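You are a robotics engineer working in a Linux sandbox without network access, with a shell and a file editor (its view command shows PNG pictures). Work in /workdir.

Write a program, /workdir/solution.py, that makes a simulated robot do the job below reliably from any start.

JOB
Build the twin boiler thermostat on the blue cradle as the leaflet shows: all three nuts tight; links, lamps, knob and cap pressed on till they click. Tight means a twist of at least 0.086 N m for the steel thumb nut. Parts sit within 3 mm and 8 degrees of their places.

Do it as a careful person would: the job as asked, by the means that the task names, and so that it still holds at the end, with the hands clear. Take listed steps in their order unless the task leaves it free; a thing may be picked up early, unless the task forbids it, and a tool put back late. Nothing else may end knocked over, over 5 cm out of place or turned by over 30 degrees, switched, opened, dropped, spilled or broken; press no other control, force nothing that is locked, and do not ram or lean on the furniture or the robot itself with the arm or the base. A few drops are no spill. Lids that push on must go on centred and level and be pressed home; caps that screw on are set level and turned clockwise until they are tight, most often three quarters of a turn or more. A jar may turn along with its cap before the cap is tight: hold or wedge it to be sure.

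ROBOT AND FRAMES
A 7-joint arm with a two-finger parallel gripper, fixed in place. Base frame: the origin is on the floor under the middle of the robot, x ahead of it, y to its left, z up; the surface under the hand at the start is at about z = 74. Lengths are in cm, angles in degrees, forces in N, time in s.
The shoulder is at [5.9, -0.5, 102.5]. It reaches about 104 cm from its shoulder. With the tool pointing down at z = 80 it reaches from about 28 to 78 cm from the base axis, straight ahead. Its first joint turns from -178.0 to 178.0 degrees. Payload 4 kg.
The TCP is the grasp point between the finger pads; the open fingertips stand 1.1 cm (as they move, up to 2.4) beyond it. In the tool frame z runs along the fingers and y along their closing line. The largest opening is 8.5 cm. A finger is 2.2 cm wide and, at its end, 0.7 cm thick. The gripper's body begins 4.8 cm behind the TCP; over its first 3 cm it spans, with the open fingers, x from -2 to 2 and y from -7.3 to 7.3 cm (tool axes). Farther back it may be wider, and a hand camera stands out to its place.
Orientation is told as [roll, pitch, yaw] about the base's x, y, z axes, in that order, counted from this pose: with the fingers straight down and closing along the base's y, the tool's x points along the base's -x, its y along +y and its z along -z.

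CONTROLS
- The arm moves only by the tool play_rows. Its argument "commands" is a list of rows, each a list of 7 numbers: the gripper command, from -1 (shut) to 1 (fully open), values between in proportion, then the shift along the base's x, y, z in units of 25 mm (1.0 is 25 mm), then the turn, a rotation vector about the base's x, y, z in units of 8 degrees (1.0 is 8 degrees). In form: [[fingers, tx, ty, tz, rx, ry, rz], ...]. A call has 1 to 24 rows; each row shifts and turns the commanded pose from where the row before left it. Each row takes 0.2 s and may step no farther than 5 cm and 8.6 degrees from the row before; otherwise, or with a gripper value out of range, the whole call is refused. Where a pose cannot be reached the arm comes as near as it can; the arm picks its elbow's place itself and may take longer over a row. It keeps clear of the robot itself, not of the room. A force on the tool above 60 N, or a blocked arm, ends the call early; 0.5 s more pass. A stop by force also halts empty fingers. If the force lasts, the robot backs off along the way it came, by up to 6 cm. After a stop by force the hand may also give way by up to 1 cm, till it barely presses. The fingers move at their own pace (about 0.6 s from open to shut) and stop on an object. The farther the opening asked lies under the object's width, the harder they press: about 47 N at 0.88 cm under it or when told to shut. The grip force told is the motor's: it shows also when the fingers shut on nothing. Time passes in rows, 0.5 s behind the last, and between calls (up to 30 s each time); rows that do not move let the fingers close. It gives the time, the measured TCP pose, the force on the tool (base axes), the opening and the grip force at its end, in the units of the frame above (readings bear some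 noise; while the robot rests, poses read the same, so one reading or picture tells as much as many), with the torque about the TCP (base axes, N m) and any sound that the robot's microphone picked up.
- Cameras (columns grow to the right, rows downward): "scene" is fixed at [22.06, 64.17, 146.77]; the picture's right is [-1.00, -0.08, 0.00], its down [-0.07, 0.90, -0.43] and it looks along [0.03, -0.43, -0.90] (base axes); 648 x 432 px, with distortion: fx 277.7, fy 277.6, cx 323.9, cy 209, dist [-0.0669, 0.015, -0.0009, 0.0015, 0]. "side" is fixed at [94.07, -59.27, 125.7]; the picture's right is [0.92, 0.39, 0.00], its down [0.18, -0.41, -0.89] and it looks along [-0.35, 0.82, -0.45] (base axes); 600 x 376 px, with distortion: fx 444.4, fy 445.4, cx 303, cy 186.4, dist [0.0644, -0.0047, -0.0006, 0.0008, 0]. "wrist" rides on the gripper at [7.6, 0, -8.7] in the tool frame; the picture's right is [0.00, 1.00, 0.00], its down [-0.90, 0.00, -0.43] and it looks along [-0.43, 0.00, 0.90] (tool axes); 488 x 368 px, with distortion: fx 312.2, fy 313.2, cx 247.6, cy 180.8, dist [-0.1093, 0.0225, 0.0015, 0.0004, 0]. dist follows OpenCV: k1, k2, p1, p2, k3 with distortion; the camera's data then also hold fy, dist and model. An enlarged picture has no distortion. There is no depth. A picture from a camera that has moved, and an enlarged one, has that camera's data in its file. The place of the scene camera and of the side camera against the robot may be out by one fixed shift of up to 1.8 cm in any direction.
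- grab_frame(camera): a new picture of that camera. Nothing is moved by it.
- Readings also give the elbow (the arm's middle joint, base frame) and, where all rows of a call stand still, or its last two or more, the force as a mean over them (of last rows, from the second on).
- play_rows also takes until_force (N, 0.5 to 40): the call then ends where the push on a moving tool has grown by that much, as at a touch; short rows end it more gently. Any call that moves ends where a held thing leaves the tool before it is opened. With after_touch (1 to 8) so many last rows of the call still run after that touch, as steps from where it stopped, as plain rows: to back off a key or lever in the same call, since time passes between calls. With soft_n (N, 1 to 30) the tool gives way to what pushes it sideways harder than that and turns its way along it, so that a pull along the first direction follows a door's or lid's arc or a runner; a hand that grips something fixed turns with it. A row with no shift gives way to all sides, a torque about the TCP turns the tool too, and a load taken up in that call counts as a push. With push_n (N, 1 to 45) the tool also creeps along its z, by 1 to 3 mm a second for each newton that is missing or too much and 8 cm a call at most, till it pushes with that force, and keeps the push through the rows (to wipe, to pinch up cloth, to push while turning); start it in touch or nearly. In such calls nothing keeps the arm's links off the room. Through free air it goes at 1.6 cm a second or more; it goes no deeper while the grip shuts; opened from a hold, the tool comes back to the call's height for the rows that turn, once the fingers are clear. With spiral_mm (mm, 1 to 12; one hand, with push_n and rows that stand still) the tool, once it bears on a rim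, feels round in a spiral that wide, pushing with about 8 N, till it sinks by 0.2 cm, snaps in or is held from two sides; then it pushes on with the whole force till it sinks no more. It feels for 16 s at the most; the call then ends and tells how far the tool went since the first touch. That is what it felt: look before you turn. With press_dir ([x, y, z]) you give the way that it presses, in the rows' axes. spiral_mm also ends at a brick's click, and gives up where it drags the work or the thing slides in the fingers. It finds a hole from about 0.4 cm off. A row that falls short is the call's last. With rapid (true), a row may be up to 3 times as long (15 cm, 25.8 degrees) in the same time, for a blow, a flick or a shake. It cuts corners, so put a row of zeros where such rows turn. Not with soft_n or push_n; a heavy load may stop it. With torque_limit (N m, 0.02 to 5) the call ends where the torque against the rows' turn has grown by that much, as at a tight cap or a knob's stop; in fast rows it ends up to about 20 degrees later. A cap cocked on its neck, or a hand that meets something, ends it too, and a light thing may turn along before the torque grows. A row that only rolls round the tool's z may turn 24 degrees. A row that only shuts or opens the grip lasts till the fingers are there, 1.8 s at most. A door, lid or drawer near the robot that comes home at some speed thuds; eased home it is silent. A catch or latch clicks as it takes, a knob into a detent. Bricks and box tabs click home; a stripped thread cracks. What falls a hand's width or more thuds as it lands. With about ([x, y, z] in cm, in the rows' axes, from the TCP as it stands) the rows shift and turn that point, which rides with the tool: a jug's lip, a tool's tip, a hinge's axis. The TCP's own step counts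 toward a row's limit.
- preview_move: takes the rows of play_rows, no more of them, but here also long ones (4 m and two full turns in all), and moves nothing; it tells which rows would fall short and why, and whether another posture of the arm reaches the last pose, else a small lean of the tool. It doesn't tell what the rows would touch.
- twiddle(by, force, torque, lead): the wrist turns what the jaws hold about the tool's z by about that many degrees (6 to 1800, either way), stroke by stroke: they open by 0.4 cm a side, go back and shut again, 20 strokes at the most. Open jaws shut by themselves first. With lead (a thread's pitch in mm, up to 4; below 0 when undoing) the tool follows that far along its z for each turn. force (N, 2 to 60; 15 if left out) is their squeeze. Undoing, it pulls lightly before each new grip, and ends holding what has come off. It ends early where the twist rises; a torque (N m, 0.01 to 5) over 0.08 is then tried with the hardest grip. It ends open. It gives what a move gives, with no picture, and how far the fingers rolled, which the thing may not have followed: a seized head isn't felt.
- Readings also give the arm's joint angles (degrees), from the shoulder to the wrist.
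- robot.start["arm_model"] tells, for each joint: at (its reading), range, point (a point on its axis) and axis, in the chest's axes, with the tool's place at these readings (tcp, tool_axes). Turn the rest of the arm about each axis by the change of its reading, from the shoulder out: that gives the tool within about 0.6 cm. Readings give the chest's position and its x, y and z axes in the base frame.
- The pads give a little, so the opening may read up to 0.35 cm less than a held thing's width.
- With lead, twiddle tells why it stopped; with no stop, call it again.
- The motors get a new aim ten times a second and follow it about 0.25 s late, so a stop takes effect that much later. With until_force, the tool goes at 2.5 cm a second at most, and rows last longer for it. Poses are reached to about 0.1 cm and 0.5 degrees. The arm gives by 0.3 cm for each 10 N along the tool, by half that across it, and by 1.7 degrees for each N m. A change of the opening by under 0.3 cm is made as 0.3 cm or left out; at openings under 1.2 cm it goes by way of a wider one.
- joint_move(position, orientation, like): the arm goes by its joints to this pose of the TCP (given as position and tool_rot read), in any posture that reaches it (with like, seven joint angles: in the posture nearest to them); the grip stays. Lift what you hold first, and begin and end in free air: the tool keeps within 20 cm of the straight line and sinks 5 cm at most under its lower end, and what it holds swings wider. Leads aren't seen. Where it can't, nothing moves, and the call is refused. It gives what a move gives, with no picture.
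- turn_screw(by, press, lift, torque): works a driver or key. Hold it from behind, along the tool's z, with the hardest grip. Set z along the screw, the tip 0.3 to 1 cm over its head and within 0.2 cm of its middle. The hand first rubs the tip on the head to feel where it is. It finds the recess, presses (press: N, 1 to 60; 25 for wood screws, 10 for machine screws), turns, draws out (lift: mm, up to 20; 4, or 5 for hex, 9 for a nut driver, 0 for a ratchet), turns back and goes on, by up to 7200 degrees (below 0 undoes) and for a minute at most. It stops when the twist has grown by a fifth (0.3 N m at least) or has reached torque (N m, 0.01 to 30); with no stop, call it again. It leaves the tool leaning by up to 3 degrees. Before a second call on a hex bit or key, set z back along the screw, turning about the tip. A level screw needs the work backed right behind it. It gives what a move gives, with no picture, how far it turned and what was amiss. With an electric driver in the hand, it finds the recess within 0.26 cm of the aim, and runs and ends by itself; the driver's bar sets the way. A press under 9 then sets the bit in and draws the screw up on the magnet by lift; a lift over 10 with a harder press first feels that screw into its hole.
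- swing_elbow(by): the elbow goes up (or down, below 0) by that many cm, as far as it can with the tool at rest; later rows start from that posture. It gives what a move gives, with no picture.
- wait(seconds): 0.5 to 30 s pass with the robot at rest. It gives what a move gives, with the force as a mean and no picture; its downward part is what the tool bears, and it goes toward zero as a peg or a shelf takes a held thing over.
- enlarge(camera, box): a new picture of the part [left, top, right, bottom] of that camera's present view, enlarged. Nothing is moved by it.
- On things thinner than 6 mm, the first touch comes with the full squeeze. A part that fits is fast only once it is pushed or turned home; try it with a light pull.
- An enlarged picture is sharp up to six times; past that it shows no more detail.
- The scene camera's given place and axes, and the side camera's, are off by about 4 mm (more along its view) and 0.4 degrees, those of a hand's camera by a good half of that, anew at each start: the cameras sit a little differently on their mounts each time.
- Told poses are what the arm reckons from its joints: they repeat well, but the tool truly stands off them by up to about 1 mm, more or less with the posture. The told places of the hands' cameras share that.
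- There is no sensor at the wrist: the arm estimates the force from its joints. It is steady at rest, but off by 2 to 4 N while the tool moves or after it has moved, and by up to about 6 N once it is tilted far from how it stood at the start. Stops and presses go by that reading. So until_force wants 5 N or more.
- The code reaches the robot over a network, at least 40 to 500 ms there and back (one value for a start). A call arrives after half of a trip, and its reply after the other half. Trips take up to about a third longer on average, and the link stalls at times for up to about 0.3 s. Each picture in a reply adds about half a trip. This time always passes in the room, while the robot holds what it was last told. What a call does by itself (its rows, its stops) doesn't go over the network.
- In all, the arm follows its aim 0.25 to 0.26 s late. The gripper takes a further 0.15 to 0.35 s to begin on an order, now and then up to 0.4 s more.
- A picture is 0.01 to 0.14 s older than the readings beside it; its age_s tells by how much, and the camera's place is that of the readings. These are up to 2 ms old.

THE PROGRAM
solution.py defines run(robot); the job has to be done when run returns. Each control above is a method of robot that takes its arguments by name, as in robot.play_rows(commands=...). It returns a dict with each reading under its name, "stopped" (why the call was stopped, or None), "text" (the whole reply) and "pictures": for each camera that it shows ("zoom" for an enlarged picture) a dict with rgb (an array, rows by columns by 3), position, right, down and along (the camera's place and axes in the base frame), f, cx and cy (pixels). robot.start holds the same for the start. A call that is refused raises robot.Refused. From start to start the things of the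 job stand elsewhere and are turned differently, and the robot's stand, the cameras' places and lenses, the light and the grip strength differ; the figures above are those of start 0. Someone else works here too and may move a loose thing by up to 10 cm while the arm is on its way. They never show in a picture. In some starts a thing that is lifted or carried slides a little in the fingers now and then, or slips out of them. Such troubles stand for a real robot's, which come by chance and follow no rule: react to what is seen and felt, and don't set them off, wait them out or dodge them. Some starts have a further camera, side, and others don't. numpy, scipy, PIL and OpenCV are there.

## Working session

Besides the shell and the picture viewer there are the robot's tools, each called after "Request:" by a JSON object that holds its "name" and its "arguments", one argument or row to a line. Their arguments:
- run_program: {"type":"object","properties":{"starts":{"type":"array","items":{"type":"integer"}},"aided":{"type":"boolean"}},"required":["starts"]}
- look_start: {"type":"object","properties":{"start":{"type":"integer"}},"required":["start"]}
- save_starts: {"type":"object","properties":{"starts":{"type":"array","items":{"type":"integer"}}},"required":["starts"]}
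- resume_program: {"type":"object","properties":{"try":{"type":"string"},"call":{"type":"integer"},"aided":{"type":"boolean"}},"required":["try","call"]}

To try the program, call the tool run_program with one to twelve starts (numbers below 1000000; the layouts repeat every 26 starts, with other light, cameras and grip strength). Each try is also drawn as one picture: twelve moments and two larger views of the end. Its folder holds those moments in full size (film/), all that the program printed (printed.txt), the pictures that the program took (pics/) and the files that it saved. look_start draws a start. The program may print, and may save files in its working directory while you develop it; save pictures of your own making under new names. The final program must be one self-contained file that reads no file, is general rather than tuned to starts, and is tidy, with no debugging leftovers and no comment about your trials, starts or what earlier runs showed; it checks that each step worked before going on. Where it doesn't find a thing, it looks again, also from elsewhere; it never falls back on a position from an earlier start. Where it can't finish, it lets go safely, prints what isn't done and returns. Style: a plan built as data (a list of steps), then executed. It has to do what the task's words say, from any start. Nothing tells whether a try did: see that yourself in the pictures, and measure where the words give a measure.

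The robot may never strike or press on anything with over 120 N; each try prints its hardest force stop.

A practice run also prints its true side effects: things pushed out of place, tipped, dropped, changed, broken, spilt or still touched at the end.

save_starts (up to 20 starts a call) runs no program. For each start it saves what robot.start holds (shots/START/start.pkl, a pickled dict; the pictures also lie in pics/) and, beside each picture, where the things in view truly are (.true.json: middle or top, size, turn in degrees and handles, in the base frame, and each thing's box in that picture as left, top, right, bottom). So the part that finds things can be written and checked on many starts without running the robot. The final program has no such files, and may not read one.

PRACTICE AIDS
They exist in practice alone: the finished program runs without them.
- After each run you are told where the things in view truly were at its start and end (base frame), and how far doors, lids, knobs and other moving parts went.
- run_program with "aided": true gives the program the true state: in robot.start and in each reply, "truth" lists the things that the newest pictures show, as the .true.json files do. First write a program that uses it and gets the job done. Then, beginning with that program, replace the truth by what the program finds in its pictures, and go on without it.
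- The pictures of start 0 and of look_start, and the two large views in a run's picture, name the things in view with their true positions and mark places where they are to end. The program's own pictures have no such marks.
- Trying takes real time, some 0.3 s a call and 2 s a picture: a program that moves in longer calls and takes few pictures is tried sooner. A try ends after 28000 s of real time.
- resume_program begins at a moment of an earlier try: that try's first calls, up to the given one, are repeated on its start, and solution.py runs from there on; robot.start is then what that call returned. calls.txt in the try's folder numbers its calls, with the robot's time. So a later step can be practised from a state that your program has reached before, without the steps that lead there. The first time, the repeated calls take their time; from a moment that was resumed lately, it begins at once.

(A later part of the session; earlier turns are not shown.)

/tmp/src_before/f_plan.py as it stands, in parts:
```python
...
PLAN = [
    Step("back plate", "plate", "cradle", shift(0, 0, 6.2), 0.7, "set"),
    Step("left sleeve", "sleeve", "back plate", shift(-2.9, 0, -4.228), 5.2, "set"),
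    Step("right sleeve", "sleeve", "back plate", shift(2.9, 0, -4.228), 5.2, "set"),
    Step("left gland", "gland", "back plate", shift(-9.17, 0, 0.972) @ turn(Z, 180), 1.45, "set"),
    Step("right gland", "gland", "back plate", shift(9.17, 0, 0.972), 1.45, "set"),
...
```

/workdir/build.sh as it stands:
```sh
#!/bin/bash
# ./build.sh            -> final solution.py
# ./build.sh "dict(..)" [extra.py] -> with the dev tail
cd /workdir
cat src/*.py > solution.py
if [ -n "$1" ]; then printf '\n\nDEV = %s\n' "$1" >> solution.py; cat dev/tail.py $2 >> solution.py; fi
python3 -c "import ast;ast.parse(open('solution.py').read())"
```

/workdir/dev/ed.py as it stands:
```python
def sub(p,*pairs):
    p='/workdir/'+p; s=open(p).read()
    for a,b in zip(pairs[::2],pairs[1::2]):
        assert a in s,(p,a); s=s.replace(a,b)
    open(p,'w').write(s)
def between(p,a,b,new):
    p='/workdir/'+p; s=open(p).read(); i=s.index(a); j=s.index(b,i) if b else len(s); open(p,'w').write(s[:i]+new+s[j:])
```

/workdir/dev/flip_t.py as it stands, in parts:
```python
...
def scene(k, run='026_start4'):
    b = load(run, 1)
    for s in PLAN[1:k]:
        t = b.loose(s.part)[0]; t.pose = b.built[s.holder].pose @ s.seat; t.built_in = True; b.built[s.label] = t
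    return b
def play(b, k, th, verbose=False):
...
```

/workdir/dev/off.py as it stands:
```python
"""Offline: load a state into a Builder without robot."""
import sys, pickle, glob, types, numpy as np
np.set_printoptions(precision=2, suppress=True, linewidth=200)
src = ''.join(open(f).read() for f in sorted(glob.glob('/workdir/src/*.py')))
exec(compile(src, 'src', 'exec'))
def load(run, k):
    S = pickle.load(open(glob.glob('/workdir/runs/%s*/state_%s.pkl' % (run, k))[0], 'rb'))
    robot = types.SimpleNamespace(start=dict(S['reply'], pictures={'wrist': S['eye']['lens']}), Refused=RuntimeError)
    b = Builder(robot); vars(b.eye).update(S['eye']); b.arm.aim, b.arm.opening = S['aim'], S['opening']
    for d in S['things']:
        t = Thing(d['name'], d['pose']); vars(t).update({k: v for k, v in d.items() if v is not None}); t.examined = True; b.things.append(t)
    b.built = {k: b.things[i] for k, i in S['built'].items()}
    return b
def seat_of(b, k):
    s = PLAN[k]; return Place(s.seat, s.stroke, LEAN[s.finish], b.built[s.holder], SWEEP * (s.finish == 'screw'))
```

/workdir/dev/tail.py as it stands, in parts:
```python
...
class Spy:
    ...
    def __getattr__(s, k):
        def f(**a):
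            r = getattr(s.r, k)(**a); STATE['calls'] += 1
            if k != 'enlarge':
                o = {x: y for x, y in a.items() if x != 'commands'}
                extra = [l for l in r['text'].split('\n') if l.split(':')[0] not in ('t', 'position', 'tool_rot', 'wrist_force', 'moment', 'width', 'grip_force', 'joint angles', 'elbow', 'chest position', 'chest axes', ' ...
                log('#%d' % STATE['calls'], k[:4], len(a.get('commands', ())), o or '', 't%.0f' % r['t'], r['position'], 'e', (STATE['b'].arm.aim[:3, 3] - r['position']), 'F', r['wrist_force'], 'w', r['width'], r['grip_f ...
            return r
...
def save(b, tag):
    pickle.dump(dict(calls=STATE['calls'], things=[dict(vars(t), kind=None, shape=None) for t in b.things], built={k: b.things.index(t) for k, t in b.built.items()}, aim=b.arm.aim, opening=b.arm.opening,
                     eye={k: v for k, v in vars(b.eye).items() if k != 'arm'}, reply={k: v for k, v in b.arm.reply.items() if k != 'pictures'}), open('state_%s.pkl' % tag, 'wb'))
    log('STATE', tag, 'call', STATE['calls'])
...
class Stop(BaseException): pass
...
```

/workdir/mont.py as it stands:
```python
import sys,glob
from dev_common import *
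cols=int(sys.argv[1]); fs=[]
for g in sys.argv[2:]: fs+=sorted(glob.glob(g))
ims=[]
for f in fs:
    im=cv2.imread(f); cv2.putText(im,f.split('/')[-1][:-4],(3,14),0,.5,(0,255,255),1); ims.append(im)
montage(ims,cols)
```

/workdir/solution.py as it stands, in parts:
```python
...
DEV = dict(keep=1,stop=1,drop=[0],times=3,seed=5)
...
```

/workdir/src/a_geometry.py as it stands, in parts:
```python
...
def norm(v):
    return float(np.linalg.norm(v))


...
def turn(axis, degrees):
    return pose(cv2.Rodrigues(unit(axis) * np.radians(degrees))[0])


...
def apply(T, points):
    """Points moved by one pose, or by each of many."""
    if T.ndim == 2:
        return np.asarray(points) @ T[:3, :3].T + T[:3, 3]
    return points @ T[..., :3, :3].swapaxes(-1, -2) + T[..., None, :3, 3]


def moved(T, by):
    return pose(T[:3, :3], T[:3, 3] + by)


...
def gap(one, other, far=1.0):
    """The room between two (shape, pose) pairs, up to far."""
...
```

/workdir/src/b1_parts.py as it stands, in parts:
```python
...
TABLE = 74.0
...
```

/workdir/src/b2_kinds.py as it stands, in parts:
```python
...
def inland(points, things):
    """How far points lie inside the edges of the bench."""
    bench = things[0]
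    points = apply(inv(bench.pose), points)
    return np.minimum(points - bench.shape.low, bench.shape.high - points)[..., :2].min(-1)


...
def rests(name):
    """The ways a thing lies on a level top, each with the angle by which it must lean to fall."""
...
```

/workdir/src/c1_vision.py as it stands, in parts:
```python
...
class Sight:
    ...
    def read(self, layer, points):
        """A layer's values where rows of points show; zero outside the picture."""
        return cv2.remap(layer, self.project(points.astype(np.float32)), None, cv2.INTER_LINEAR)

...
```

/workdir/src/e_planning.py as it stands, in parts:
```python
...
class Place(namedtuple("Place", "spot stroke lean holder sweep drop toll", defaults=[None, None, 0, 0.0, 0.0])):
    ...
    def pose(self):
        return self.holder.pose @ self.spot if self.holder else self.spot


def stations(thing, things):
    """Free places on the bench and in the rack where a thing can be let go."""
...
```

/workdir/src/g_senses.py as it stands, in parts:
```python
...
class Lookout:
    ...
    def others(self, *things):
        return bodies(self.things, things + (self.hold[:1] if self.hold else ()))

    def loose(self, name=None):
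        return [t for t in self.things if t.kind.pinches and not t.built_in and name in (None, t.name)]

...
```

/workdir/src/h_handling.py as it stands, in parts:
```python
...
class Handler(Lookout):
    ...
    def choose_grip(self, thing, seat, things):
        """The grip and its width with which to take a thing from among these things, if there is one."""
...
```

```bash
cd /workdir && kill -- -$(cat /tmp/bash_jobs.1000/c9db21e8bcec/pid) 2>/dev/null; cat > dev/t2.py <<'E'
exec(open('/workdir/dev/flip_t.py').read().split("if __name__")[0])
for k in map(int,sys.argv[1:]):
    name=PLAN[k].part; out=[]
    b = scene(k); th = b.loose(name)[0]; spot=apply(stations(th,b.things)[0].pose, th.shape.middle)
    for r in rests(name):
        b = scene(k); th = b.loose(name)[0]; T = turn(Z, 140) @ r.pose; th.pose = moved(T, [*spot[:2], TABLE] - apply(T, th.shape.middle) * [1, 1, 0])
        g,w=b.choose_grip(th,seat_of(b,k),b.things)
        out.append('%s:%s'%(r.pose[2,:3].round(1), w))
    print(name,*out,flush=True)
E
(OMP_NUM_THREADS=1 timeout 500 python3 -m dev.t2 1 3 5 7 9 10 & OMP_NUM_THREADS=1 timeout 500 python3 -m dev.t2 11 12 13 16 18 19; wait)
```

```text
bar [0. 0. 1.]:2.0 [0. 1. 0.]:0.79 [1. 0. 0.]:2.0
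sleeve [0. 0. 1.]:1.72 [-0.9 -0.5  0.1]:1.18 [ 0.  0. -1.]:1.18
nut [0. 0. 1.]:1.58 [ 1.  0. -0.]:1.58 [ 0.  0. -1.]:1.58
gland [0. 0. 1.]:2.98 [0.9 0.5 0. ]:2.0 [-0.4  0.9  0. ]:2.0 [-0.4 -0.9  0. ]:2.7 [ 0.9 -0.5  0. ]:2.0 [1. 0. 0.]:2.98 [-1.  0.  0.]:2.98
terminal [0. 0. 1.]:3.61 [-1.  0.  0.]:3.61 [0. 1. 0.]:1.42 [ 0.  -0.7 -0.7]:1.42
link [0. 0. 1.]:2.6 [1. 0. 0.]:2.6 [0. 1. 0.]:1.11 [ 0.  0. -1.]:2.6
control [0. 1. 0.]:3.4 [-1.  0.  0.]:4.25
limiter [0. 1. 0.]:3.4 [-1.  0.  0.]:4.25
hood [0. 0. 1.]:None [-1.  0.  0.]:5.6 [0. 1. 0.]:None [1. 0. 0.]:5.6 [ 0. -1.  0.]:None [-0. -0. -1.]:5.8
green lamp [0. 0. 1.]:1.49 [1. 0. 0.]:1.49 [ 0.  0. -1.]:1.49
knob [0. 0. 1.]:2.38 [ 0.9 -0.  -0.4]:2.38 [ 0.  0. -1.]:3.6
cap [0. 0. 1.]:1.77 [ 1. -0. -0.]:1.77 [ 0.8 -0.  -0.6]:1.77 [ 0.  0. -1.]:1.77
```

```bash
cd /workdir && for s in 2 28; do grep -n "DROP\|! do\|^ *#" runs/044_start$s/log.txt | sed 's/  */ /g' | awk '/! do/{print prev; print} {prev=$0}' | cut -c1-70 | head -10; done
```

```text
51: #40 play 5 t88 [33.13, 26.17, 87.58] e [-0.01 0.05 0.02] F [0.0, 1
54: ! do the plate slipped out of the fingers
83: #59 play 4 t127 [32.44, 26.87, 87.64] e [-0.01 0.04 -0. ] F [1.2, 
86: ! do the plate slipped out of the fingers
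115: #78 play 6 t166 [33.18, 26.22, 87.7] e [-0.04 -0.02 0.01] F [1.2,
118: ! do the plate slipped out of the fingers
144: #96 play 11 t203 [39.79, 32.91, 87.67] e [10.27 10.3 0. ] F [0.0,
147: ! do the plate slipped out of the fingers
281: #175 play 5 t451 [42.92, 21.1, 81.59] e [ 0.11 -0.04 0.01] F [-0.
285: ! do no way is found to take the plate
51: #40 play 13 t76 [33.18, 26.02, 87.65] e [ 0.02 0.04 -0. ] F [-0.1,
54: ! do the plate slipped out of the fingers
84: #59 play 7 t112 [33.23, 26.01, 87.62] e [-0.01 0.03 0.05] F [-0.2,
87: ! do the plate slipped out of the fingers
214: #132 play 1 t340 [17.64, 55.02, 84.65] e [0.03 0.11 0.46] F [-0.5
218: ! do no way is found to take the plate
340: #198 play 5 t559 [21.08, 51.45, 81.6] e [ 0.04 -0.04 0. ] F [-1.4
344: ! do no way is found to take the plate
467: #268 play 5 t817 [5.54, 58.47, 81.69] e [-0. -0.05 -0.09] F [0.0,
471: ! do no way is found to take the plate
```

```bash
cd /workdir && ./build.sh "dict(keep=1,stop=1)"; cat > dev/t3.py <<'E'
exec(open('/workdir/dev/flip_t.py').read().split("if __name__")[0])
dice=np.random.default_rng(1); k=13
for r in rests('hood'):
    if abs(r.pose[2,0])>.5: continue
    out=[]
    while len(out)<5:
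        b = scene(k); th = b.loose('hood')[0]; T = turn(Z, dice.uniform(0,360)) @ r.pose; p=dice.uniform([10,0],[85,65])
        th.pose = moved(T, [*p, TABLE] - apply(T, th.shape.middle) * [1, 1, 0])
        if min(gap((th.shape,th.pose),o,2) for o in b.others(th))<1 or inland(apply(th.pose,th.shape.points),b.things).min()<0 or norm(p)>85: continue
        res=play(b,k,th); out.append('%s:%s'%(p.round(), len(res) if res[-1].endswith('S') else res))
    print(r.pose[2,:3].round(1),*out,flush=True)
E
OMP_NUM_THREADS=1 nohup python3 -m dev.t3 > /tmp/t3.txt 2>&1 &
```

```text
(no output)
```

Request:
{"name": "resume_program", "arguments": {
  "try": "044_start28",
  "call": 59
}}

```text
start 28: the program ran to its end; ended at 311 s after 100 calls; force stops 0; side effects: none; picture: runs/045_start28/film.png
truly, at the start (base frame, cm): back plate middle [18.1, 42.8, 77.7], turned -3.0 degrees; brass immersion sleeve middle [7.2, 71.6, 77.0], turned 71.0 degrees; brass immersion sleeve middle [33.6, 20.7, 77.0], turned -66.0 degrees; control thermostat middle [46.4, 40.2, 75.7], turned 80.0 degrees; safety limiter middle [44.5, 48.3, 76.1], turned -164.0 degrees; clamp bar middle [4.2, 53.8, 74.4], turned 149.0 degrees; terminal block middle [51.7, 20.4, 75.7], turned -45.0 degrees; cable gland middle [59.2, 12.9, 75.4], turned -45.0 degrees; terminal block middle [55.2, 16.9, 75.7], turned -45.0 degrees; cable gland middle [63.1, 9.0, 75.4], turned -45.0 degrees; housing hood middle [65.5, 21.0, 76.8], turned -45.0 degrees; link plug middle [47.1, 15.8, 75.1], turned -45.0 degrees; link plug middle [50.6, 12.3, 75.1], turned -45.0 degrees; steel thumb nut middle [44.8, 11.4, 74.9], turned -45.0 degrees; steel thumb nut middle [48.7, 7.6, 74.9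], turned -45.0 degrees; steel thumb nut middle [52.6, 3.7, 74.9], turned -45.0 degrees
truly, at the end (base frame, cm): back plate middle [41.7, 34.7, 83.9], turned 135.0 degrees; brass immersion sleeve middle [7.2, 71.6, 77.0], turned 71.0 degrees; brass immersion sleeve middle [33.6, 20.7, 77.0], turned -66.0 degrees; control thermostat middle [46.4, 40.2, 75.7], turned 80.0 degrees; safety limiter middle [44.5, 48.3, 76.1], turned -164.0 degrees; clamp bar middle [4.2, 53.8, 74.4], turned 149.0 degrees; terminal block middle [51.7, 20.4, 75.7], turned -45.0 degrees; cable gland middle [59.2, 12.9, 75.4], turned -45.0 degrees; terminal block middle [55.2, 16.9, 75.7], turned -45.0 degrees; cable gland middle [63.1, 9.0, 75.4], turned -45.0 degrees; housing hood middle [65.5, 21.0, 76.8], turned -45.0 degrees; link plug middle [47.1, 15.8, 75.1], turned -45.0 degrees; link plug middle [50.6, 12.3, 75.1], turned -45.0 degrees; steel thumb nut middle [44.8, 11.4, 74.9], turned -45.0 degrees; steel thumb nut middle [48.7, 7.6, 74.9], turned -45.0 degrees; steel thumb nut middle [52.6, 3.7, 74.9], turned -45.0 degrees
real 267 s, calls 99
```

Request:
{"name": "resume_program", "arguments": {
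  "try": "044_start2",
  "call": 96
}}

```text
start 2: the program ran to its end; ended at 450 s after 107 calls; force stops 0; side effects: none; picture: runs/046_start2/film.png
truly, at the start (base frame, cm): back plate middle [18.1, 42.8, 77.7], turned -3.0 degrees; brass immersion sleeve middle [7.2, 71.6, 77.0], turned 71.0 degrees; brass immersion sleeve middle [33.6, 20.7, 77.0], turned -66.0 degrees; control thermostat middle [46.4, 40.2, 75.7], turned 80.0 degrees; safety limiter middle [44.5, 48.3, 76.1], turned -164.0 degrees; clamp bar middle [4.2, 53.8, 74.4], turned 149.0 degrees; terminal block middle [51.7, 20.4, 75.7], turned -45.0 degrees; cable gland middle [59.2, 12.9, 75.4], turned -45.0 degrees; terminal block middle [55.2, 16.9, 75.7], turned -45.0 degrees; cable gland middle [63.1, 9.0, 75.4], turned -45.0 degrees; housing hood middle [65.5, 21.0, 76.8], turned -45.0 degrees; link plug middle [47.1, 15.8, 75.1], turned -45.0 degrees; link plug middle [50.6, 12.3, 75.1], turned -45.0 degrees; steel thumb nut middle [44.8, 11.4, 74.9], turned -45.0 degrees; steel thumb nut middle [48.7, 7.6, 74.9], turned -45.0 degrees; steel thumb nut middle [52.6, 3.7, 74.9], turned -45.0 degrees
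truly, at the end (base frame, cm): back plate middle [41.8, 34.7, 83.9], turned 135.0 degrees; brass immersion sleeve middle [7.2, 71.6, 77.0], turned 71.0 degrees; brass immersion sleeve middle [33.6, 20.7, 77.0], turned -66.0 degrees; control thermostat middle [46.4, 40.2, 75.7], turned 80.0 degrees; safety limiter middle [44.5, 48.3, 76.1], turned -164.0 degrees; clamp bar middle [4.2, 53.8, 74.4], turned 149.0 degrees; terminal block middle [51.7, 20.4, 75.7], turned -45.0 degrees; cable gland middle [59.2, 12.9, 75.4], turned -45.0 degrees; terminal block middle [55.2, 16.9, 75.7], turned -45.0 degrees; cable gland middle [63.1, 9.0, 75.4], turned -45.0 degrees; housing hood middle [65.5, 21.0, 76.8], turned -45.0 degrees; link plug middle [47.1, 15.8, 75.1], turned -45.0 degrees; link plug middle [50.6, 12.3, 75.1], turned -45.0 degrees; steel thumb nut middle [44.8, 11.4, 74.9], turned -45.0 degrees; steel thumb nut middle [48.7, 7.6, 74.9], turned -45.0 degrees; steel thumb nut middle [52.6, 3.7, 74.9], turned -45.0 degrees
real 394 s, calls 106
```

```bash
cd /workdir; cat /tmp/t3.txt; for r in 045_start28 046_start2; do grep "^ *#" runs/$r/log.txt | grep -o " w [0-9.]* [0-9.]*" | awk '$3>15{print $2}' | uniq | tr '\n' ' '; echo; done; python3 - <<'E'
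from PIL import Image
W=Image.new('RGB',(1280,1200))
for i,s in enumerate(('045_start28','046_start2')): W.paste(Image.open(f'/workdir/runs/{s}/film.png').crop((0,0,1280,600)),(0,600*i))
W.save('/workdir/v.png')
E
```

```text
[0. 0. 1.] [41. 36.]:1 [22. 63.]:1 [30. 55.]:1 [24. 52.]:1 [42. 38.]:1
[0. 1. 0.] [57. 53.]:['NOGRIP'] [30. 55.]:2 [22. 62.]:2 [84.  0.]:2 [31. 54.]:2
[ 0. -1.  0.] [19. 63.]:2 [35. 47.]:2 [30. 64.]:2 [35. 45.]:2 [32. 47.]:2
1.0 0.68 
0.99 0.68 
```

```bash
cd /workdir && cat > /tmp/e.py <<'E'
exec(open('/workdir/dev/ed.py').read())
sub('dev/tail.py', "            r = getattr(s.r, k)(**a); STATE['calls'] += 1\n", "            if time.time() - T0 > DEV.get('limit', 1e9): print('LIMIT'); raise Stop()\n            r = getattr(s.r, k)(**a); STATE['calls'] += 1\n")
E
python3 /tmp/e.py; cat /tmp/t3.txt | tail -1; ./build.sh "dict(keep=1,only=[0,13],stop=14,drop=[13],times=3,seed=7,limit=1500)"
```

```text
[ 0. -1.  0.] [19. 63.]:2 [35. 47.]:2 [30. 64.]:2 [35. 45.]:2 [32. 47.]:2
```

Request:
{"name": "run_program", "arguments": {
  "starts": [1,4,9,12,15,20,22,25]
}}

```text
start 1: the program ran to its end; ended at 412 s after 187 calls; force stops 0; side effects: none; picture: runs/047_start1/film.png
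truly, at the start (base frame, cm): back plate middle [40.5, 29.9, 77.7], turned 116.0 degrees; brass immersion sleeve middle [35.2, 61.2, 77.0], turned -157.0 degrees; brass immersion sleeve middle [28.7, 65.9, 77.0], turned -48.0 degrees; control thermostat middle [37.8, 43.8, 75.7], turned 122.0 degrees; safety limiter middle [41.2, 17.9, 76.1], turned 39.0 degrees; clamp bar middle [29.0, 54.8, 74.4], turned 139.0 degrees; terminal block middle [67.7, 8.6, 75.7], turned -42.0 degrees; cable gland middle [75.7, 1.4, 75.4], turned -42.0 degrees; terminal block middle [71.4, 5.2, 75.7], turned -42.0 degrees; cable gland middle [79.7, -2.3, 75.4], turned -42.0 degrees; housing hood middle [85.4, 20.3, 76.8], turned 57.0 degrees; link plug middle [63.4, 3.7, 75.1], turned -42.0 degrees; link plug middle [67.1, 0.4, 75.1], turned -42.0 degrees; steel thumb nut middle [61.3, -0.8, 74.9], turned -42.0 degrees; steel thumb nut middle [65.4, -4.4, 74.9], turned -42.0 degrees; steel thumb nut middle [69.5, -8.1, 74.9], turned -42.0 degrees
truly, at the end (base frame, cm): back plate middle [55.9, 27.6, 83.9], turned 135.0 degrees; brass immersion sleeve middle [35.2, 61.2, 77.0], turned -157.0 degrees; brass immersion sleeve middle [28.7, 65.9, 77.0], turned -48.0 degrees; control thermostat middle [37.8, 43.8, 75.7], turned 122.0 degrees; safety limiter middle [41.2, 17.9, 76.1], turned 39.0 degrees; clamp bar middle [29.0, 54.8, 74.4], turned 139.0 degrees; terminal block middle [66.1, 6.2, 75.7], turned -22.0 degrees; cable gland middle [75.7, 1.4, 75.4], turned -42.0 degrees; terminal block middle [71.4, 5.2, 75.7], turned -42.0 degrees; cable gland middle [79.7, -2.3, 75.4], turned -42.0 degrees; housing hood middle [56.0, 27.6, 84.0], turned -45.0 degrees; link plug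 middle [63.4, 3.7, 75.1], turned -42.0 degrees; link plug middle [67.1, 0.4, 75.1], turned -42.0 degrees; steel thumb nut middle [61.3, -0.8, 74.9], turned -42.0 degrees; steel thumb nut middle [65.4, -4.4, 74.9], turned -42.0 degrees; steel thumb nut middle [69.5, -8.1, 74.9], turned -42.0 degrees
DROP hood
hood: the hood slipped out of the fingers
DROP hood
hood: the hood slipped out of the fingers
DROP hood
hood: the hood slipped out of the fingers
hood: there is no clear way for the hand
hood: there is no clear way for the hand
real 923 s, calls 187

start 4: the program ran to its end; ended at 673 s after 299 calls; force stops 0; side effects: none; picture: runs/047_start4/film.png
truly, at the start (base frame, cm): back plate middle [24.5, 53.8, 77.7], turned -49.0 degrees; brass immersion sleeve middle [64.3, 51.2, 77.0], turned 117.0 degrees; brass immersion sleeve middle [49.5, 48.1, 77.8], turned 33.0 degrees; control thermostat middle [18.0, 72.2, 75.7], turned -22.0 degrees; safety limiter middle [42.5, 43.4, 76.1], turned -79.0 degrees; clamp bar middle [26.2, 65.8, 74.4], turned -72.0 degrees; terminal block middle [65.1, 29.2, 75.7], turned -45.0 degrees; cable gland middle [72.8, 21.7, 75.4], turned -45.0 degrees; terminal block middle [68.7, 25.7, 75.7], turned -45.0 degrees; cable gland middle [76.7, 17.8, 75.4], turned -45.0 degrees; housing hood middle [74.3, 37.1, 76.8], turned 146.0 degrees; link plug middle [60.6, 24.6, 75.1], turned -45.0 degrees; link plug middle [64.1, 21.0, 75.1], turned -45.0 degrees; steel thumb nut middle [58.3, 20.2, 74.9], turned -45.0 degrees; steel thumb nut middle [62.3, 16.3, 74.9], turned -45.0 degrees; steel thumb nut middle [66.2, 12.4, 74.9], turned -45.0 degrees
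truly, at the end (base frame, cm): back plate middle [52.4, 45.2, 83.9], turned -45.0 degrees; brass immersion sleeve middle [59.3, 55.2, 74.7], turned 61.0 degrees; brass immersion sleeve middle [33.1, 73.4, 78.0], turned 19.0 degrees; control thermostat middle [18.0, 72.2, 75.7], turned -22.0 degrees; safety limiter middle [42.5, 43.4, 76.1], turned -79.0 degrees; clamp bar middle [26.2, 65.8, 74.4], turned -72.0 degrees; terminal block middle [65.9, 28.8, 75.7], turned -41.0 degrees; cable gland middle [72.9, 21.3, 75.4], turned -45.0 degrees; terminal block middle [68.9, 25.4, 75.7], turned -45.0 degrees; cable gland middle [76.8, 17.5, 75.4], turned -45.0 degrees; housing hood middle [52.5, 45.2, 84.0], turned -45.0 degrees; link plug middle [60.8, 24.3, 75.1], turned -45.0 degrees; link plug middle [64.3, 20.8, 75.1], turned -45.0 degrees; steel thumb nut middle [58.5, 19.9, 74.9], turned -45.0 degrees; steel thumb nut middle [62.4, 16.0, 74.9], turned -45.0 degrees; steel thumb nut middle [66.2, 12.1, 74.9], turned -46.0 degrees
back plate: the sleeve does not go into its place
DROP hood
hood: the hood slipped out of the fingers
DROP hood
hood: the hood slipped out of the fingers
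the terminal is not where it was
DROP hood
hood: the hood slipped out of the fingers
real 1101 s, calls 299

start 9: the program ran to its end; ended at 655 s after 293 calls; force stops 0; side effects: none; picture: runs/047_start9/film.png
truly, at the start (base frame, cm): back plate middle [29.3, 40.0, 77.7], turned 144.0 degrees; brass immersion sleeve middle [41.5, 41.0, 77.0], turned 149.0 degrees; brass immersion sleeve middle [68.7, 39.3, 74.7], turned 159.0 degrees; control thermostat middle [61.8, 31.3, 76.9], turned 0.0 degrees; safety limiter middle [21.3, 70.4, 75.7], turned 16.0 degrees; clamp bar middle [31.4, 52.5, 74.4], turned 161.0 degrees; terminal block middle [70.2, 14.0, 75.7], turned -51.0 degrees; cable gland middle [77.0, 5.7, 75.4], turned -51.0 degrees; terminal block middle [73.4, 10.2, 75.7], turned -51.0 degrees; cable gland middle [80.4, 1.5, 75.4], turned -51.0 degrees; housing hood middle [88.6, 17.5, 76.8], turned 140.0 degrees; link plug middle [65.2, 9.9, 75.1], turned -51.0 degrees; link plug middle [68.3, 6.1, 75.1], turned -51.0 degrees; steel thumb nut middle [62.5, 5.8, 74.9], turned -51.0 degrees; steel thumb nut middle [65.9, 1.5, 74.9], turned -51.0 degrees; steel thumb nut middle [69.4, -2.7, 74.9], turned -51.0 degrees
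truly, at the end (base frame, cm): back plate middle [59.4, 31.1, 83.9], turned 135.0 degrees; brass immersion sleeve middle [41.2, 46.5, 74.7], turned 22.0 degrees; brass immersion sleeve middle [68.7, 39.3, 74.7], turned 159.0 degrees; control thermostat middle [52.2, 72.0, 76.1], turned -30.0 degrees; safety limiter middle [21.3, 70.4, 75.7], turned 16.0 degrees; clamp bar middle [31.4, 52.5, 74.4], turned 161.0 degrees; terminal block middle [68.1, 8.5, 75.1], turned 64.0 degrees; cable gland middle [77.0, 5.7, 75.4], turned -51.0 degrees; terminal block middle [73.4, 10.1, 75.7], turned -50.0 degrees; cable gland middle [80.4, 1.5, 75.4], turned -51.0 degrees; housing hood middle [59.4, 31.1, 84.0], turned -46.0 degrees; link plug middle [65.2, 9.9, 75.1], turned -51.0 degrees; link plug middle [67.5, 4.5, 75.1], turned -50.0 degrees; steel thumb nut middle [62.5, 5.8, 74.9], turned -51.0 degrees; steel thumb nut middle [65.9, 1.5, 74.9], turned -51.0 degrees; steel thumb nut middle [69.4, -2.7, 74.9], turned -51.0 degrees
DROP hood
hood: the hood slipped out of the fingers
DROP hood
hood: the arm did not arrive (stopped in row 4: the arm was blocked; the commanded pose is now the measured one)
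DROP hood
hood: the hood slipped out of the fingers
hood: the hood does not go into its place
hood: the hood does not sit in its place
hood: the hood does not go into its place
hood: the hood does not go into its place
real 1055 s, calls 293

start 12: the program ran to its end; ended at 614 s after 248 calls; force stops 0; side effects: none; picture: runs/047_start12/film.png
truly, at the start (base frame, cm): back plate middle [20.4, 56.6, 77.7], turned -47.0 degrees; brass immersion sleeve middle [59.1, 50.6, 77.0], turned -20.0 degrees; brass immersion sleeve middle [49.2, 44.9, 77.0], turned 143.0 degrees; control thermostat middle [38.2, 30.2, 75.7], turned 6.0 degrees; safety limiter middle [64.1, 40.0, 76.1], turned 68.0 degrees; clamp bar middle [37.1, 44.5, 74.4], turned 70.0 degrees; terminal block middle [69.8, 13.7, 75.7], turned -47.0 degrees; cable gland middle [77.1, 5.9, 75.4], turned -47.0 degrees; terminal block middle [73.2, 10.0, 75.7], turned -47.0 degrees; cable gland middle [80.8, 1.8, 75.4], turned -47.0 degrees; housing hood middle [97.3, 27.1, 76.8], turned -57.0 degrees; link plug middle [65.0, 9.3, 75.1], turned -47.0 degrees; link plug middle [68.4, 5.6, 75.1], turned -47.0 degrees; steel thumb nut middle [62.6, 5.0, 74.9], turned -47.0 degrees; steel thumb nut middle [66.3, 1.0, 74.9], turned -47.0 degrees; steel thumb nut middle [70.1, -3.1, 74.9], turned -47.0 degrees
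truly, at the end (base frame, cm): back plate middle [59.4, 31.1, 83.9], turned -45.0 degrees; brass immersion sleeve middle [59.1, 50.6, 77.0], turned -20.0 degrees; brass immersion sleeve middle [49.2, 44.9, 77.0], turned 143.0 degrees; control thermostat middle [38.2, 30.2, 75.7], turned 6.0 degrees; safety limiter middle [25.3, 44.2, 75.7], turned -155.0 degrees; clamp bar middle [37.1, 44.5, 74.4], turned 70.0 degrees; terminal block middle [69.8, 13.7, 75.7], turned -47.0 degrees; cable gland middle [77.1, 5.9, 75.4], turned -47.0 degrees; terminal block middle [73.2, 10.0, 75.7], turned -47.0 degrees; cable gland middle [80.8, 1.8, 75.4], turned -47.0 degrees; housing hood middle [59.4, 31.1, 84.0], turned -45.0 degrees; link plug middle [65.0, 9.3, 75.1], turned -47.0 degrees; link plug middle [68.4, 5.6, 75.1], turned -47.0 degrees; steel thumb nut middle [62.6, 5.0, 74.9], turned -47.0 degrees; steel thumb nut middle [66.3, 1.0, 74.9], turned -47.0 degrees; steel thumb nut middle [70.1, -3.1, 74.9], turned -47.0 degrees
DROP hood
hood: the limiter slipped out of the fingers
DROP hood
hood: the hood slipped out of the fingers
DROP hood
hood: the hood slipped out of the fingers
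real 995 s, calls 248

start 15: the program ran to its end; ended at 348 s after 142 calls; force stops 0; side effects: none; picture: runs/047_start15/film.png
truly, at the start (base frame, cm): back plate middle [14.2, 49.8, 77.7], turned 124.0 degrees; brass immersion sleeve middle [45.8, 50.7, 77.0], turned -111.0 degrees; brass immersion sleeve middle [29.3, 76.7, 75.1], turned -65.0 degrees; control thermostat middle [26.4, 47.5, 76.1], turned 41.0 degrees; safety limiter middle [27.1, 63.5, 75.7], turned -67.0 degrees; clamp bar middle [27.5, 53.1, 74.4], turned -35.0 degrees; terminal block middle [59.5, 20.1, 75.7], turned -46.0 degrees; cable gland middle [66.9, 12.3, 75.4], turned -46.0 degrees; terminal block middle [62.9, 16.5, 75.7], turned -46.0 degrees; cable gland middle [70.7, 8.4, 75.4], turned -46.0 degrees; housing hood middle [60.8, 35.4, 76.8], turned -56.0 degrees; link plug middle [54.8, 15.6, 75.1], turned -46.0 degrees; link plug middle [58.2, 11.9, 75.1], turned -46.0 degrees; steel thumb nut middle [52.4, 11.2, 74.9], turned -46.0 degrees; steel thumb nut middle [56.2, 7.2, 74.9], turned -46.0 degrees; steel thumb nut middle [60.1, 3.3, 74.9], turned -46.0 degrees
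truly, at the end (base frame, cm): back plate middle [45.3, 38.2, 83.9], turned 135.0 degrees; brass immersion sleeve middle [45.8, 50.7, 77.0], turned -111.0 degrees; brass immersion sleeve middle [29.3, 76.7, 75.1], turned -65.0 degrees; control thermostat middle [26.4, 47.5, 76.1], turned 41.0 degrees; safety limiter middle [27.1, 63.5, 75.7], turned -67.0 degrees; clamp bar middle [27.5, 53.1, 74.4], turned -35.0 degrees; terminal block middle [59.5, 20.1, 75.7], turned -46.0 degrees; cable gland middle [66.9, 12.3, 75.4], turned -46.0 degrees; terminal block middle [62.9, 16.5, 75.7], turned -46.0 degrees; cable gland middle [70.7, 8.4, 75.4], turned -46.0 degrees; housing hood middle [45.3, 38.1, 84.0], turned -45.0 degrees; link plug middle [54.8, 15.6, 75.1], turned -46.0 degrees; link plug middle [58.2, 11.9, 75.1], turned -46.0 degrees; steel thumb nut middle [52.4, 11.2, 74.9], turned -46.0 degrees; steel thumb nut middle [56.2, 7.2, 74.9], turned -46.0 degrees; steel thumb nut middle [60.1, 3.3, 74.9], turned -46.0 degrees
DROP hood
hood: the hood slipped out of the fingers
DROP hood
hood: the hood slipped out of the fingers
DROP hood
hood: the hood slipped out of the fingers
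real 675 s, calls 142

start 20: the program ran to its end; ended at 428 s after 169 calls; force stops 0; side effects: none; picture: runs/047_start20/film.png
truly, at the start (base frame, cm): back plate middle [27.5, 52.5, 77.7], turned -22.0 degrees; brass immersion sleeve middle [37.9, 39.3, 77.0], turned 4.0 degrees; brass immersion sleeve middle [40.0, 44.8, 77.0], turned -150.0 degrees; control thermostat middle [51.0, 42.1, 76.5], turned 33.0 degrees; safety limiter middle [36.8, 28.8, 76.1], turned -41.0 degrees; clamp bar middle [41.2, 33.3, 74.4], turned 136.0 degrees; terminal block middle [60.6, 20.9, 75.7], turned -39.0 degrees; cable gland middle [68.9, 14.1, 75.4], turned -39.0 degrees; terminal block middle [64.5, 17.7, 75.7], turned -39.0 degrees; cable gland middle [73.2, 10.6, 75.4], turned -39.0 degrees; housing hood middle [86.1, 24.8, 76.8], turned 11.0 degrees; link plug middle [56.5, 15.9, 75.1], turned -39.0 degrees; link plug middle [60.4, 12.7, 75.1], turned -39.0 degrees; steel thumb nut middle [54.7, 11.3, 74.9], turned -39.0 degrees; steel thumb nut middle [58.9, 7.8, 74.9], turned -39.0 degrees; steel thumb nut middle [63.2, 4.3, 74.9], turned -39.0 degrees
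truly, at the end (base frame, cm): back plate middle [52.4, 38.2, 83.9], turned -45.0 degrees; brass immersion sleeve middle [37.9, 39.3, 77.0], turned 4.0 degrees; brass immersion sleeve middle [40.0, 44.8, 77.0], turned -150.0 degrees; control thermostat middle [53.3, 51.1, 75.7], turned -123.0 degrees; safety limiter middle [36.8, 28.8, 76.1], turned -41.0 degrees; clamp bar middle [41.2, 33.3, 74.4], turned 136.0 degrees; terminal block middle [60.6, 20.9, 75.7], turned -39.0 degrees; cable gland middle [68.9, 14.1, 75.4], turned -39.0 degrees; terminal block middle [64.5, 17.7, 75.7], turned -39.0 degrees; cable gland middle [73.2, 10.6, 75.4], turned -39.0 degrees; housing hood middle [52.4, 38.2, 84.0], turned -45.0 degrees; link plug middle [56.5, 15.9, 75.1], turned -39.0 degrees; link plug middle [60.4, 12.7, 75.1], turned -39.0 degrees; steel thumb nut middle [54.7, 11.3, 74.9], turned -39.0 degrees; steel thumb nut middle [58.9, 7.8, 74.9], turned -39.0 degrees; steel thumb nut middle [63.2, 4.3, 74.9], turned -39.0 degrees
DROP hood
hood: the hood does not go into its place
DROP hood
hood: the hood slipped out of the fingers
DROP hood
hood: the hood slipped out of the fingers
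real 896 s, calls 169

start 22: the program ran to its end; ended at 528 s after 207 calls; force stops 1, the hardest at 60 N; side effects: tw hood on the floor; picture: runs/047_start22/film.png
truly, at the start (base frame, cm): back plate middle [39.1, 13.4, 77.7], turned 118.0 degrees; brass immersion sleeve middle [31.2, 37.5, 77.0], turned -43.0 degrees; brass immersion sleeve middle [42.8, 61.9, 77.0], turned 46.0 degrees; control thermostat middle [37.4, 25.0, 76.4], turned -150.0 degrees; safety limiter middle [63.1, 38.1, 75.7], turned 66.0 degrees; clamp bar middle [39.5, 51.7, 74.4], turned -48.0 degrees; terminal block middle [59.3, 8.3, 75.7], turned -39.0 degrees; cable gland middle [67.7, 1.6, 75.4], turned -39.0 degrees; terminal block middle [63.3, 5.2, 75.7], turned -39.0 degrees; cable gland middle [72.0, -1.8, 75.4], turned -39.0 degrees; housing hood middle [84.9, 18.7, 76.8], turned -147.0 degrees; link plug middle [55.3, 3.2, 75.1], turned -39.0 degrees; link plug middle [59.2, 0.1, 75.1], turned -39.0 degrees; steel thumb nut middle [53.5, -1.4, 74.9], turned -39.0 degrees; steel thumb nut middle [57.8, -4.8, 74.9], turned -39.0 degrees; steel thumb nut middle [62.1, -8.2, 74.9], turned -39.0 degrees
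truly, at the end (base frame, cm): back plate middle [48.8, 27.6, 83.9], turned 135.0 degrees; brass immersion sleeve middle [31.2, 37.5, 77.0], turned -43.0 degrees; brass immersion sleeve middle [42.8, 61.9, 77.0], turned 46.0 degrees; control thermostat middle [38.1, 27.0, 75.7], turned 138.0 degrees; safety limiter middle [62.1, 36.2, 75.7], turned 97.0 degrees; clamp bar middle [39.5, 51.7, 74.4], turned -48.0 degrees; terminal block middle [59.3, 8.3, 75.7], turned -39.0 degrees; cable gland middle [67.7, 1.6, 75.4], turned -39.0 degrees; terminal block middle [63.3, 5.2, 75.7], turned -39.0 degrees; cable gland middle [72.0, -1.8, 75.4], turned -39.0 degrees; housing hood middle [24.9, -17.1, 2.9], turned -146.0 degrees; link plug middle [55.3, 3.2, 75.1], turned -39.0 degrees; link plug middle [59.2, 0.1, 75.1], turned -39.0 degrees; steel thumb nut middle [53.5, -1.4, 74.9], turned -39.0 degrees; steel thumb nut middle [57.8, -4.8, 74.9], turned -39.0 degrees; steel thumb nut middle [62.1, -8.2, 74.9], turned -39.0 degrees
DROP hood
hood: the hood slipped out of the fingers
DROP hood
hood: the hood slipped out of the fingers
hood: the arm did not arrive (stopped in row 10: the held thing left the tool; the commanded pose is now the measured one)
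hood: the arm did not arrive (stopped in row 4: the held thing left the tool; the commanded pose is now the measured one)
hood: the arm did not arrive (stopped in row 10: the force on the tool passed its limit at 60 N (the readings are from after the stop); the commanded pose is now the measured one)
hood: the arm did not arrive (out of reach)
hood: the arm did not arrive (out of reach)
hood: the arm did not arrive (out of reach)
hood: the arm did not arrive (out of reach)
hood: the hood is not where it was
hood: the hood cannot be taken where it lies
hood: the hood cannot be taken where it lies
Not done: hood, left nut, right nut, green lamp, red lamp, knob, reset cap
real 864 s, calls 207

start 25: the program ran to its end; ended at 507 s after 216 calls; force stops 0; side effects: none; picture: runs/047_start25/film.png
truly, at the start (base frame, cm): back plate middle [29.3, 46.9, 77.7], turned 135.0 degrees; brass immersion sleeve middle [46.2, 47.6, 77.0], turned -70.0 degrees; brass immersion sleeve middle [40.6, 49.1, 77.0], turned -33.0 degrees; control thermostat middle [54.9, 35.2, 75.7], turned 6.0 degrees; safety limiter middle [47.0, 36.3, 76.1], turned 74.0 degrees; clamp bar middle [41.4, 29.3, 74.4], turned 145.0 degrees; terminal block middle [70.5, 25.2, 75.7], turned -42.0 degrees; cable gland middle [78.4, 18.0, 75.4], turned -42.0 degrees; terminal block middle [74.2, 21.8, 75.7], turned -42.0 degrees; cable gland middle [82.5, 14.4, 75.4], turned -42.0 degrees; housing hood middle [93.7, 30.3, 76.8], turned -141.0 degrees; link plug middle [66.1, 20.3, 75.1], turned -42.0 degrees; link plug middle [69.8, 17.0, 75.1], turned -42.0 degrees; steel thumb nut middle [64.1, 15.9, 74.9], turned -42.0 degrees; steel thumb nut middle [68.2, 12.2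, 74.9], turned -42.0 degrees; steel thumb nut middle [72.3, 8.5, 74.9], turned -42.0 degrees
truly, at the end (base frame, cm): back plate middle [59.4, 38.2, 83.9], turned 135.0 degrees; brass immersion sleeve middle [46.2, 47.6, 77.0], turned -70.0 degrees; brass immersion sleeve middle [44.1, 47.7, 74.7], turned 43.0 degrees; control thermostat middle [29.9, 62.0, 75.7], turned -180.0 degrees; safety limiter middle [35.0, 38.7, 76.1], turned -159.0 degrees; clamp bar middle [41.3, 29.2, 74.4], turned 145.0 degrees; terminal block middle [70.5, 25.2, 75.7], turned -42.0 degrees; cable gland middle [78.4, 18.0, 75.4], turned -42.0 degrees; terminal block middle [74.2, 21.8, 75.7], turned -42.0 degrees; cable gland middle [82.5, 14.4, 75.4], turned -42.0 degrees; housing hood middle [59.4, 38.2, 84.0], turned -45.0 degrees; link plug middle [66.1, 20.3, 75.1], turned -42.0 degrees; link plug middle [69.8, 17.0, 75.1], turned -42.0 degrees; steel thumb nut middle [64.1, 15.9, 74.9], turned -42.0 degrees; steel thumb nut middle [68.2, 12.2, 74.9], turned -42.0 degrees; steel thumb nut middle [72.3, 8.5, 74.9], turned -42.0 degrees
DROP hood
hood: the hood slipped out of the fingers
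DROP hood
hood: the hood slipped out of the fingers
hood: the arm did not arrive (out of reach)
DROP hood
hood: the hood slipped out of the fingers
the limiter is not where it was
real 903 s, calls 216
```

```bash
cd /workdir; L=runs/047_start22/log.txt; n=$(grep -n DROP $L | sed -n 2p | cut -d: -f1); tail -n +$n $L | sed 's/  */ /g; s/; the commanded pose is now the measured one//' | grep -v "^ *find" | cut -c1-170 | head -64
```

```text
DROP 15 17 [40.34 19.06 96.47]
#84 play 2 t185 [40.36, 19.08, 96.48] e [-0.02 -0.02 0.05] F [1.0, -1.9, 1.0] w 7.33 0.1 j3 -27 heard: thud, thud, thud
#85 play 2 t186 [40.36, 19.07, 96.47] e [-0.02 -0.01 0.06] F [1.2, -1.5, 0.9] w 4.9 0.1 j3 -27 
#86 play 2 t187 [40.36, 19.09, 96.57] e [-0.03 -0.04 0.05] F [1.4, -2.0, 0.9] w 4.9 0.2 j3 -27 
! bring the hood slipped out of the fingers
! carry the hood slipped out of the fingers
! do the hood slipped out of the fingers
> do hood (331s)
> look_round (331s)
#87 play 18 t192 [37.98, 17.82, 101.05] e [ 0.01 -0.03 0.05] F [0.8, 0.3, 1.1] w 4.9 0.1 j3 -16 
#88 play 2 t193 [37.98, 17.83, 101.05] e [ 0.01 -0.03 0.03] F [0.9, 0.0, 1.0] w 8.51 0.2 j3 -16 
stock: dropped [] missing ['hood']
> survey (339s)
#92 play 9 t199 [54.55, 12.13, 107.42] e [ 0. -0.01 0.07] F [0.2, -0.7, 1.5] w 8.51 0.1 j3 -9 
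#96 play 12 t203 [39.46, 37.2, 107.45] e [ 0.01 -0. 0.04] F [2.0, -1.2, 1.2] w 8.51 0.1 j3 -22 
#100 play 12 t207 [12.93, 49.53, 107.41] e [0.02 0.03 0.08] F [0.8, -0.9, 1.5] w 8.51 0.0 j3 -35 
#104 play 9 t211 [10.81, 69.79, 106.45] e [ 0.05 -0.03 0.12] F [0.2, -0.4, 2.0] w 8.51 0.1 j3 -30 
#108 play 13 t215 [39.93, 61.14, 106.63] e [-0.04 0.03 -0.06] F [0.3, -0.7, 2.5] w 8.51 0.0 j3 -24 
#112 play 13 t219 [64.03, 39.05, 106.64] e [-0.06 0.07 -0.07] F [0.5, 0.9, 1.4] w 8.51 0.1 j3 -18 
#116 play 13 t223 [75.26, 9.72, 106.6] e [-0.01 0.03 -0.03] F [0.6, 0.4, 0.7] w 8.51 0.0 j3 -12 
stock: dropped [] missing []
> examine hood (380s)
#120 play 24 t238 [54.97, 73.32, 106.87] e [-12.57 11.12 -12.04] F [0.6, -1.1, 3.3] w 8.51 0.1 j3 -18 
#121 play 10 t241 [42.42, 84.41, 94.93] e [-0.02 0.03 -0.1 ] F [0.5, 1.5, 3.5] w 8.51 0.1 j3 -15 
#123 play 4 t248 [46.6, 81.51, 93.65] e [ 0.07 -0.01 -0. ] F [0.6, -0.2, 2.3] w 8.51 0.2 j3 -16 
f035 hood q0.70 s0.60 v1.00 [ 0.37 0.4 -0.68 -1.95 -2.46 -1.14]
f036 hood q0.70 s0.60 v1.00 [ 0.37 0.4 -0.68 -1.95 -2.46 -1.14]
f037 hood q0.64 s0.51 v1.00 [ 0.07 0.11 -0.4 -0.17 -0.28 -0.11]
f038 hood q0.64 s0.51 v1.00 [ 0.07 0.11 -0.4 -0.17 -0.28 -0.11]
f039 hood q0.35 s0.22 v1.00 [-0.16 -0.21 0.19 4.11 -5.66 -0.35]
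f040 hood q0.35 s0.22 v1.00 [-0.16 -0.21 0.19 4.11 -5.66 -0.35]
f041 hood q0.35 s0.22 v1.00 [-0.06 -0.09 0.26 -0.34 -0.97 -0.31]
f042 hood q0.35 s0.22 v1.00 [-0.06 -0.09 0.26 -0.34 -0.97 -0.31]
> carry hood (416s)
> take hood (416s)
> make_room hood (416s)
> drag hood (416s)
 #125 play 10 t257 [50.77, 86.13, 88.45] e [0.48 0.37 0.01] F [-1.9, -3.4, 3.8] w 2.74 0.0 j3 14 stopped in row 10: the held thing left the tool
 #126 play 4 t259 [50.42, 85.17, 101.98] e [-0.05 -0.1 0.02] F [2.6, 0.0, 1.6] w 3.04 0.1 j3 7 
 #127 join 0 {'position': [46.25385254581855, 40.27558132042388, 106.78937748590842], 'orientation': [0.0, 25.493908024720593, -135.0], 'like': [np.float64(45.02018095215
 ! drag the arm did not arrive (stopped in row 10: the held thing left the tool)
! make_room the arm did not arrive (stopped in row 10: the held thing left the tool)
! take the arm did not arrive (stopped in row 10: the held thing left the tool)
! carry the arm did not arrive (stopped in row 10: the held thing left the tool)
! do the arm did not arrive (stopped in row 10: the held thing left the tool)
> do hood (434s)
> carry hood (438s)
> take hood (438s)
> examine hood (438s)
#128 play 16 t269 [46.32, 80.59, 96.92] e [0.05 0.02 0.05] F [0.5, -0.9, 1.0] w 3.04 0.1 j3 -11 
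#129 play 2 t271 [46.38, 80.53, 96.99] e [-0.03 0.07 -0.04] F [0.4, -1.0, 1.0] w 8.51 0.0 j3 -11 
#131 play 5 t279 [52.75, 75.9, 93.46] e [-0.02 0.04 -0.08] F [1.3, -0.1, 2.2] w 8.51 0.0 j3 -10 
f043 hood q0.38 s0.28 v1.00 [-0. -0.01 0.01 0.07 0.08 0.05]
f044 hood q0.38 s0.28 v1.00 [-0. -0.01 0.01 0.07 0.08 0.05]
f045 hood q0.38 s0.28 v1.00 [ 0. -0.02 0.02 0.03 0.07 0.02]
f046 hood q0.38 s0.28 v1.00 [ 0. -0.02 0.02 0.03 0.07 0.02]
f047 hood q0.38 s0.29 v1.00 [-0.01 -0.01 0.02 0.28 0.19 0.09]
f048 hood q0.38 s0.29 v1.00 [-0.01 -0.01 0.02 0.28 0.19 0.09]
f049 hood q0.38 s0.28 v0.99 [-0.01 -0. 0.03 0.01 -0. 0. ]
f050 hood q0.38 s0.28 v0.99 [-0.01 -0. 0.03 0.01 -0. 0. ]
f051 hood q0.51 s0.33 v0.88 [-0.01 -0.01 0.01 -0.42 -0.2 -0.22]
f052 hood q0.51 s0.33 v0.88 [-0.01 -0.01 0.01 -0.42 -0.2 -0.22]
f053 hood q0.61 s0.49 v0.86 [ 0. -0.01 0.02 -0.13 -0.25 -0.03]
f054 hood q0.61 s0.49 v0.86 [ 0. -0.01 0.02 -0.13 -0.25 -0.03]
```

```bash
cd /workdir/runs/047_start22 && python3 ../../mont.py 2 f035.jpg f036.jpg; ls -la v.png /workdir/v.png 2>&1 | cut -c20-; cp v.png /workdir/v.png 2>/dev/null; true
```

```text
v.png': No such file or directory
agent 316602 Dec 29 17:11 /workdir/v.png
```

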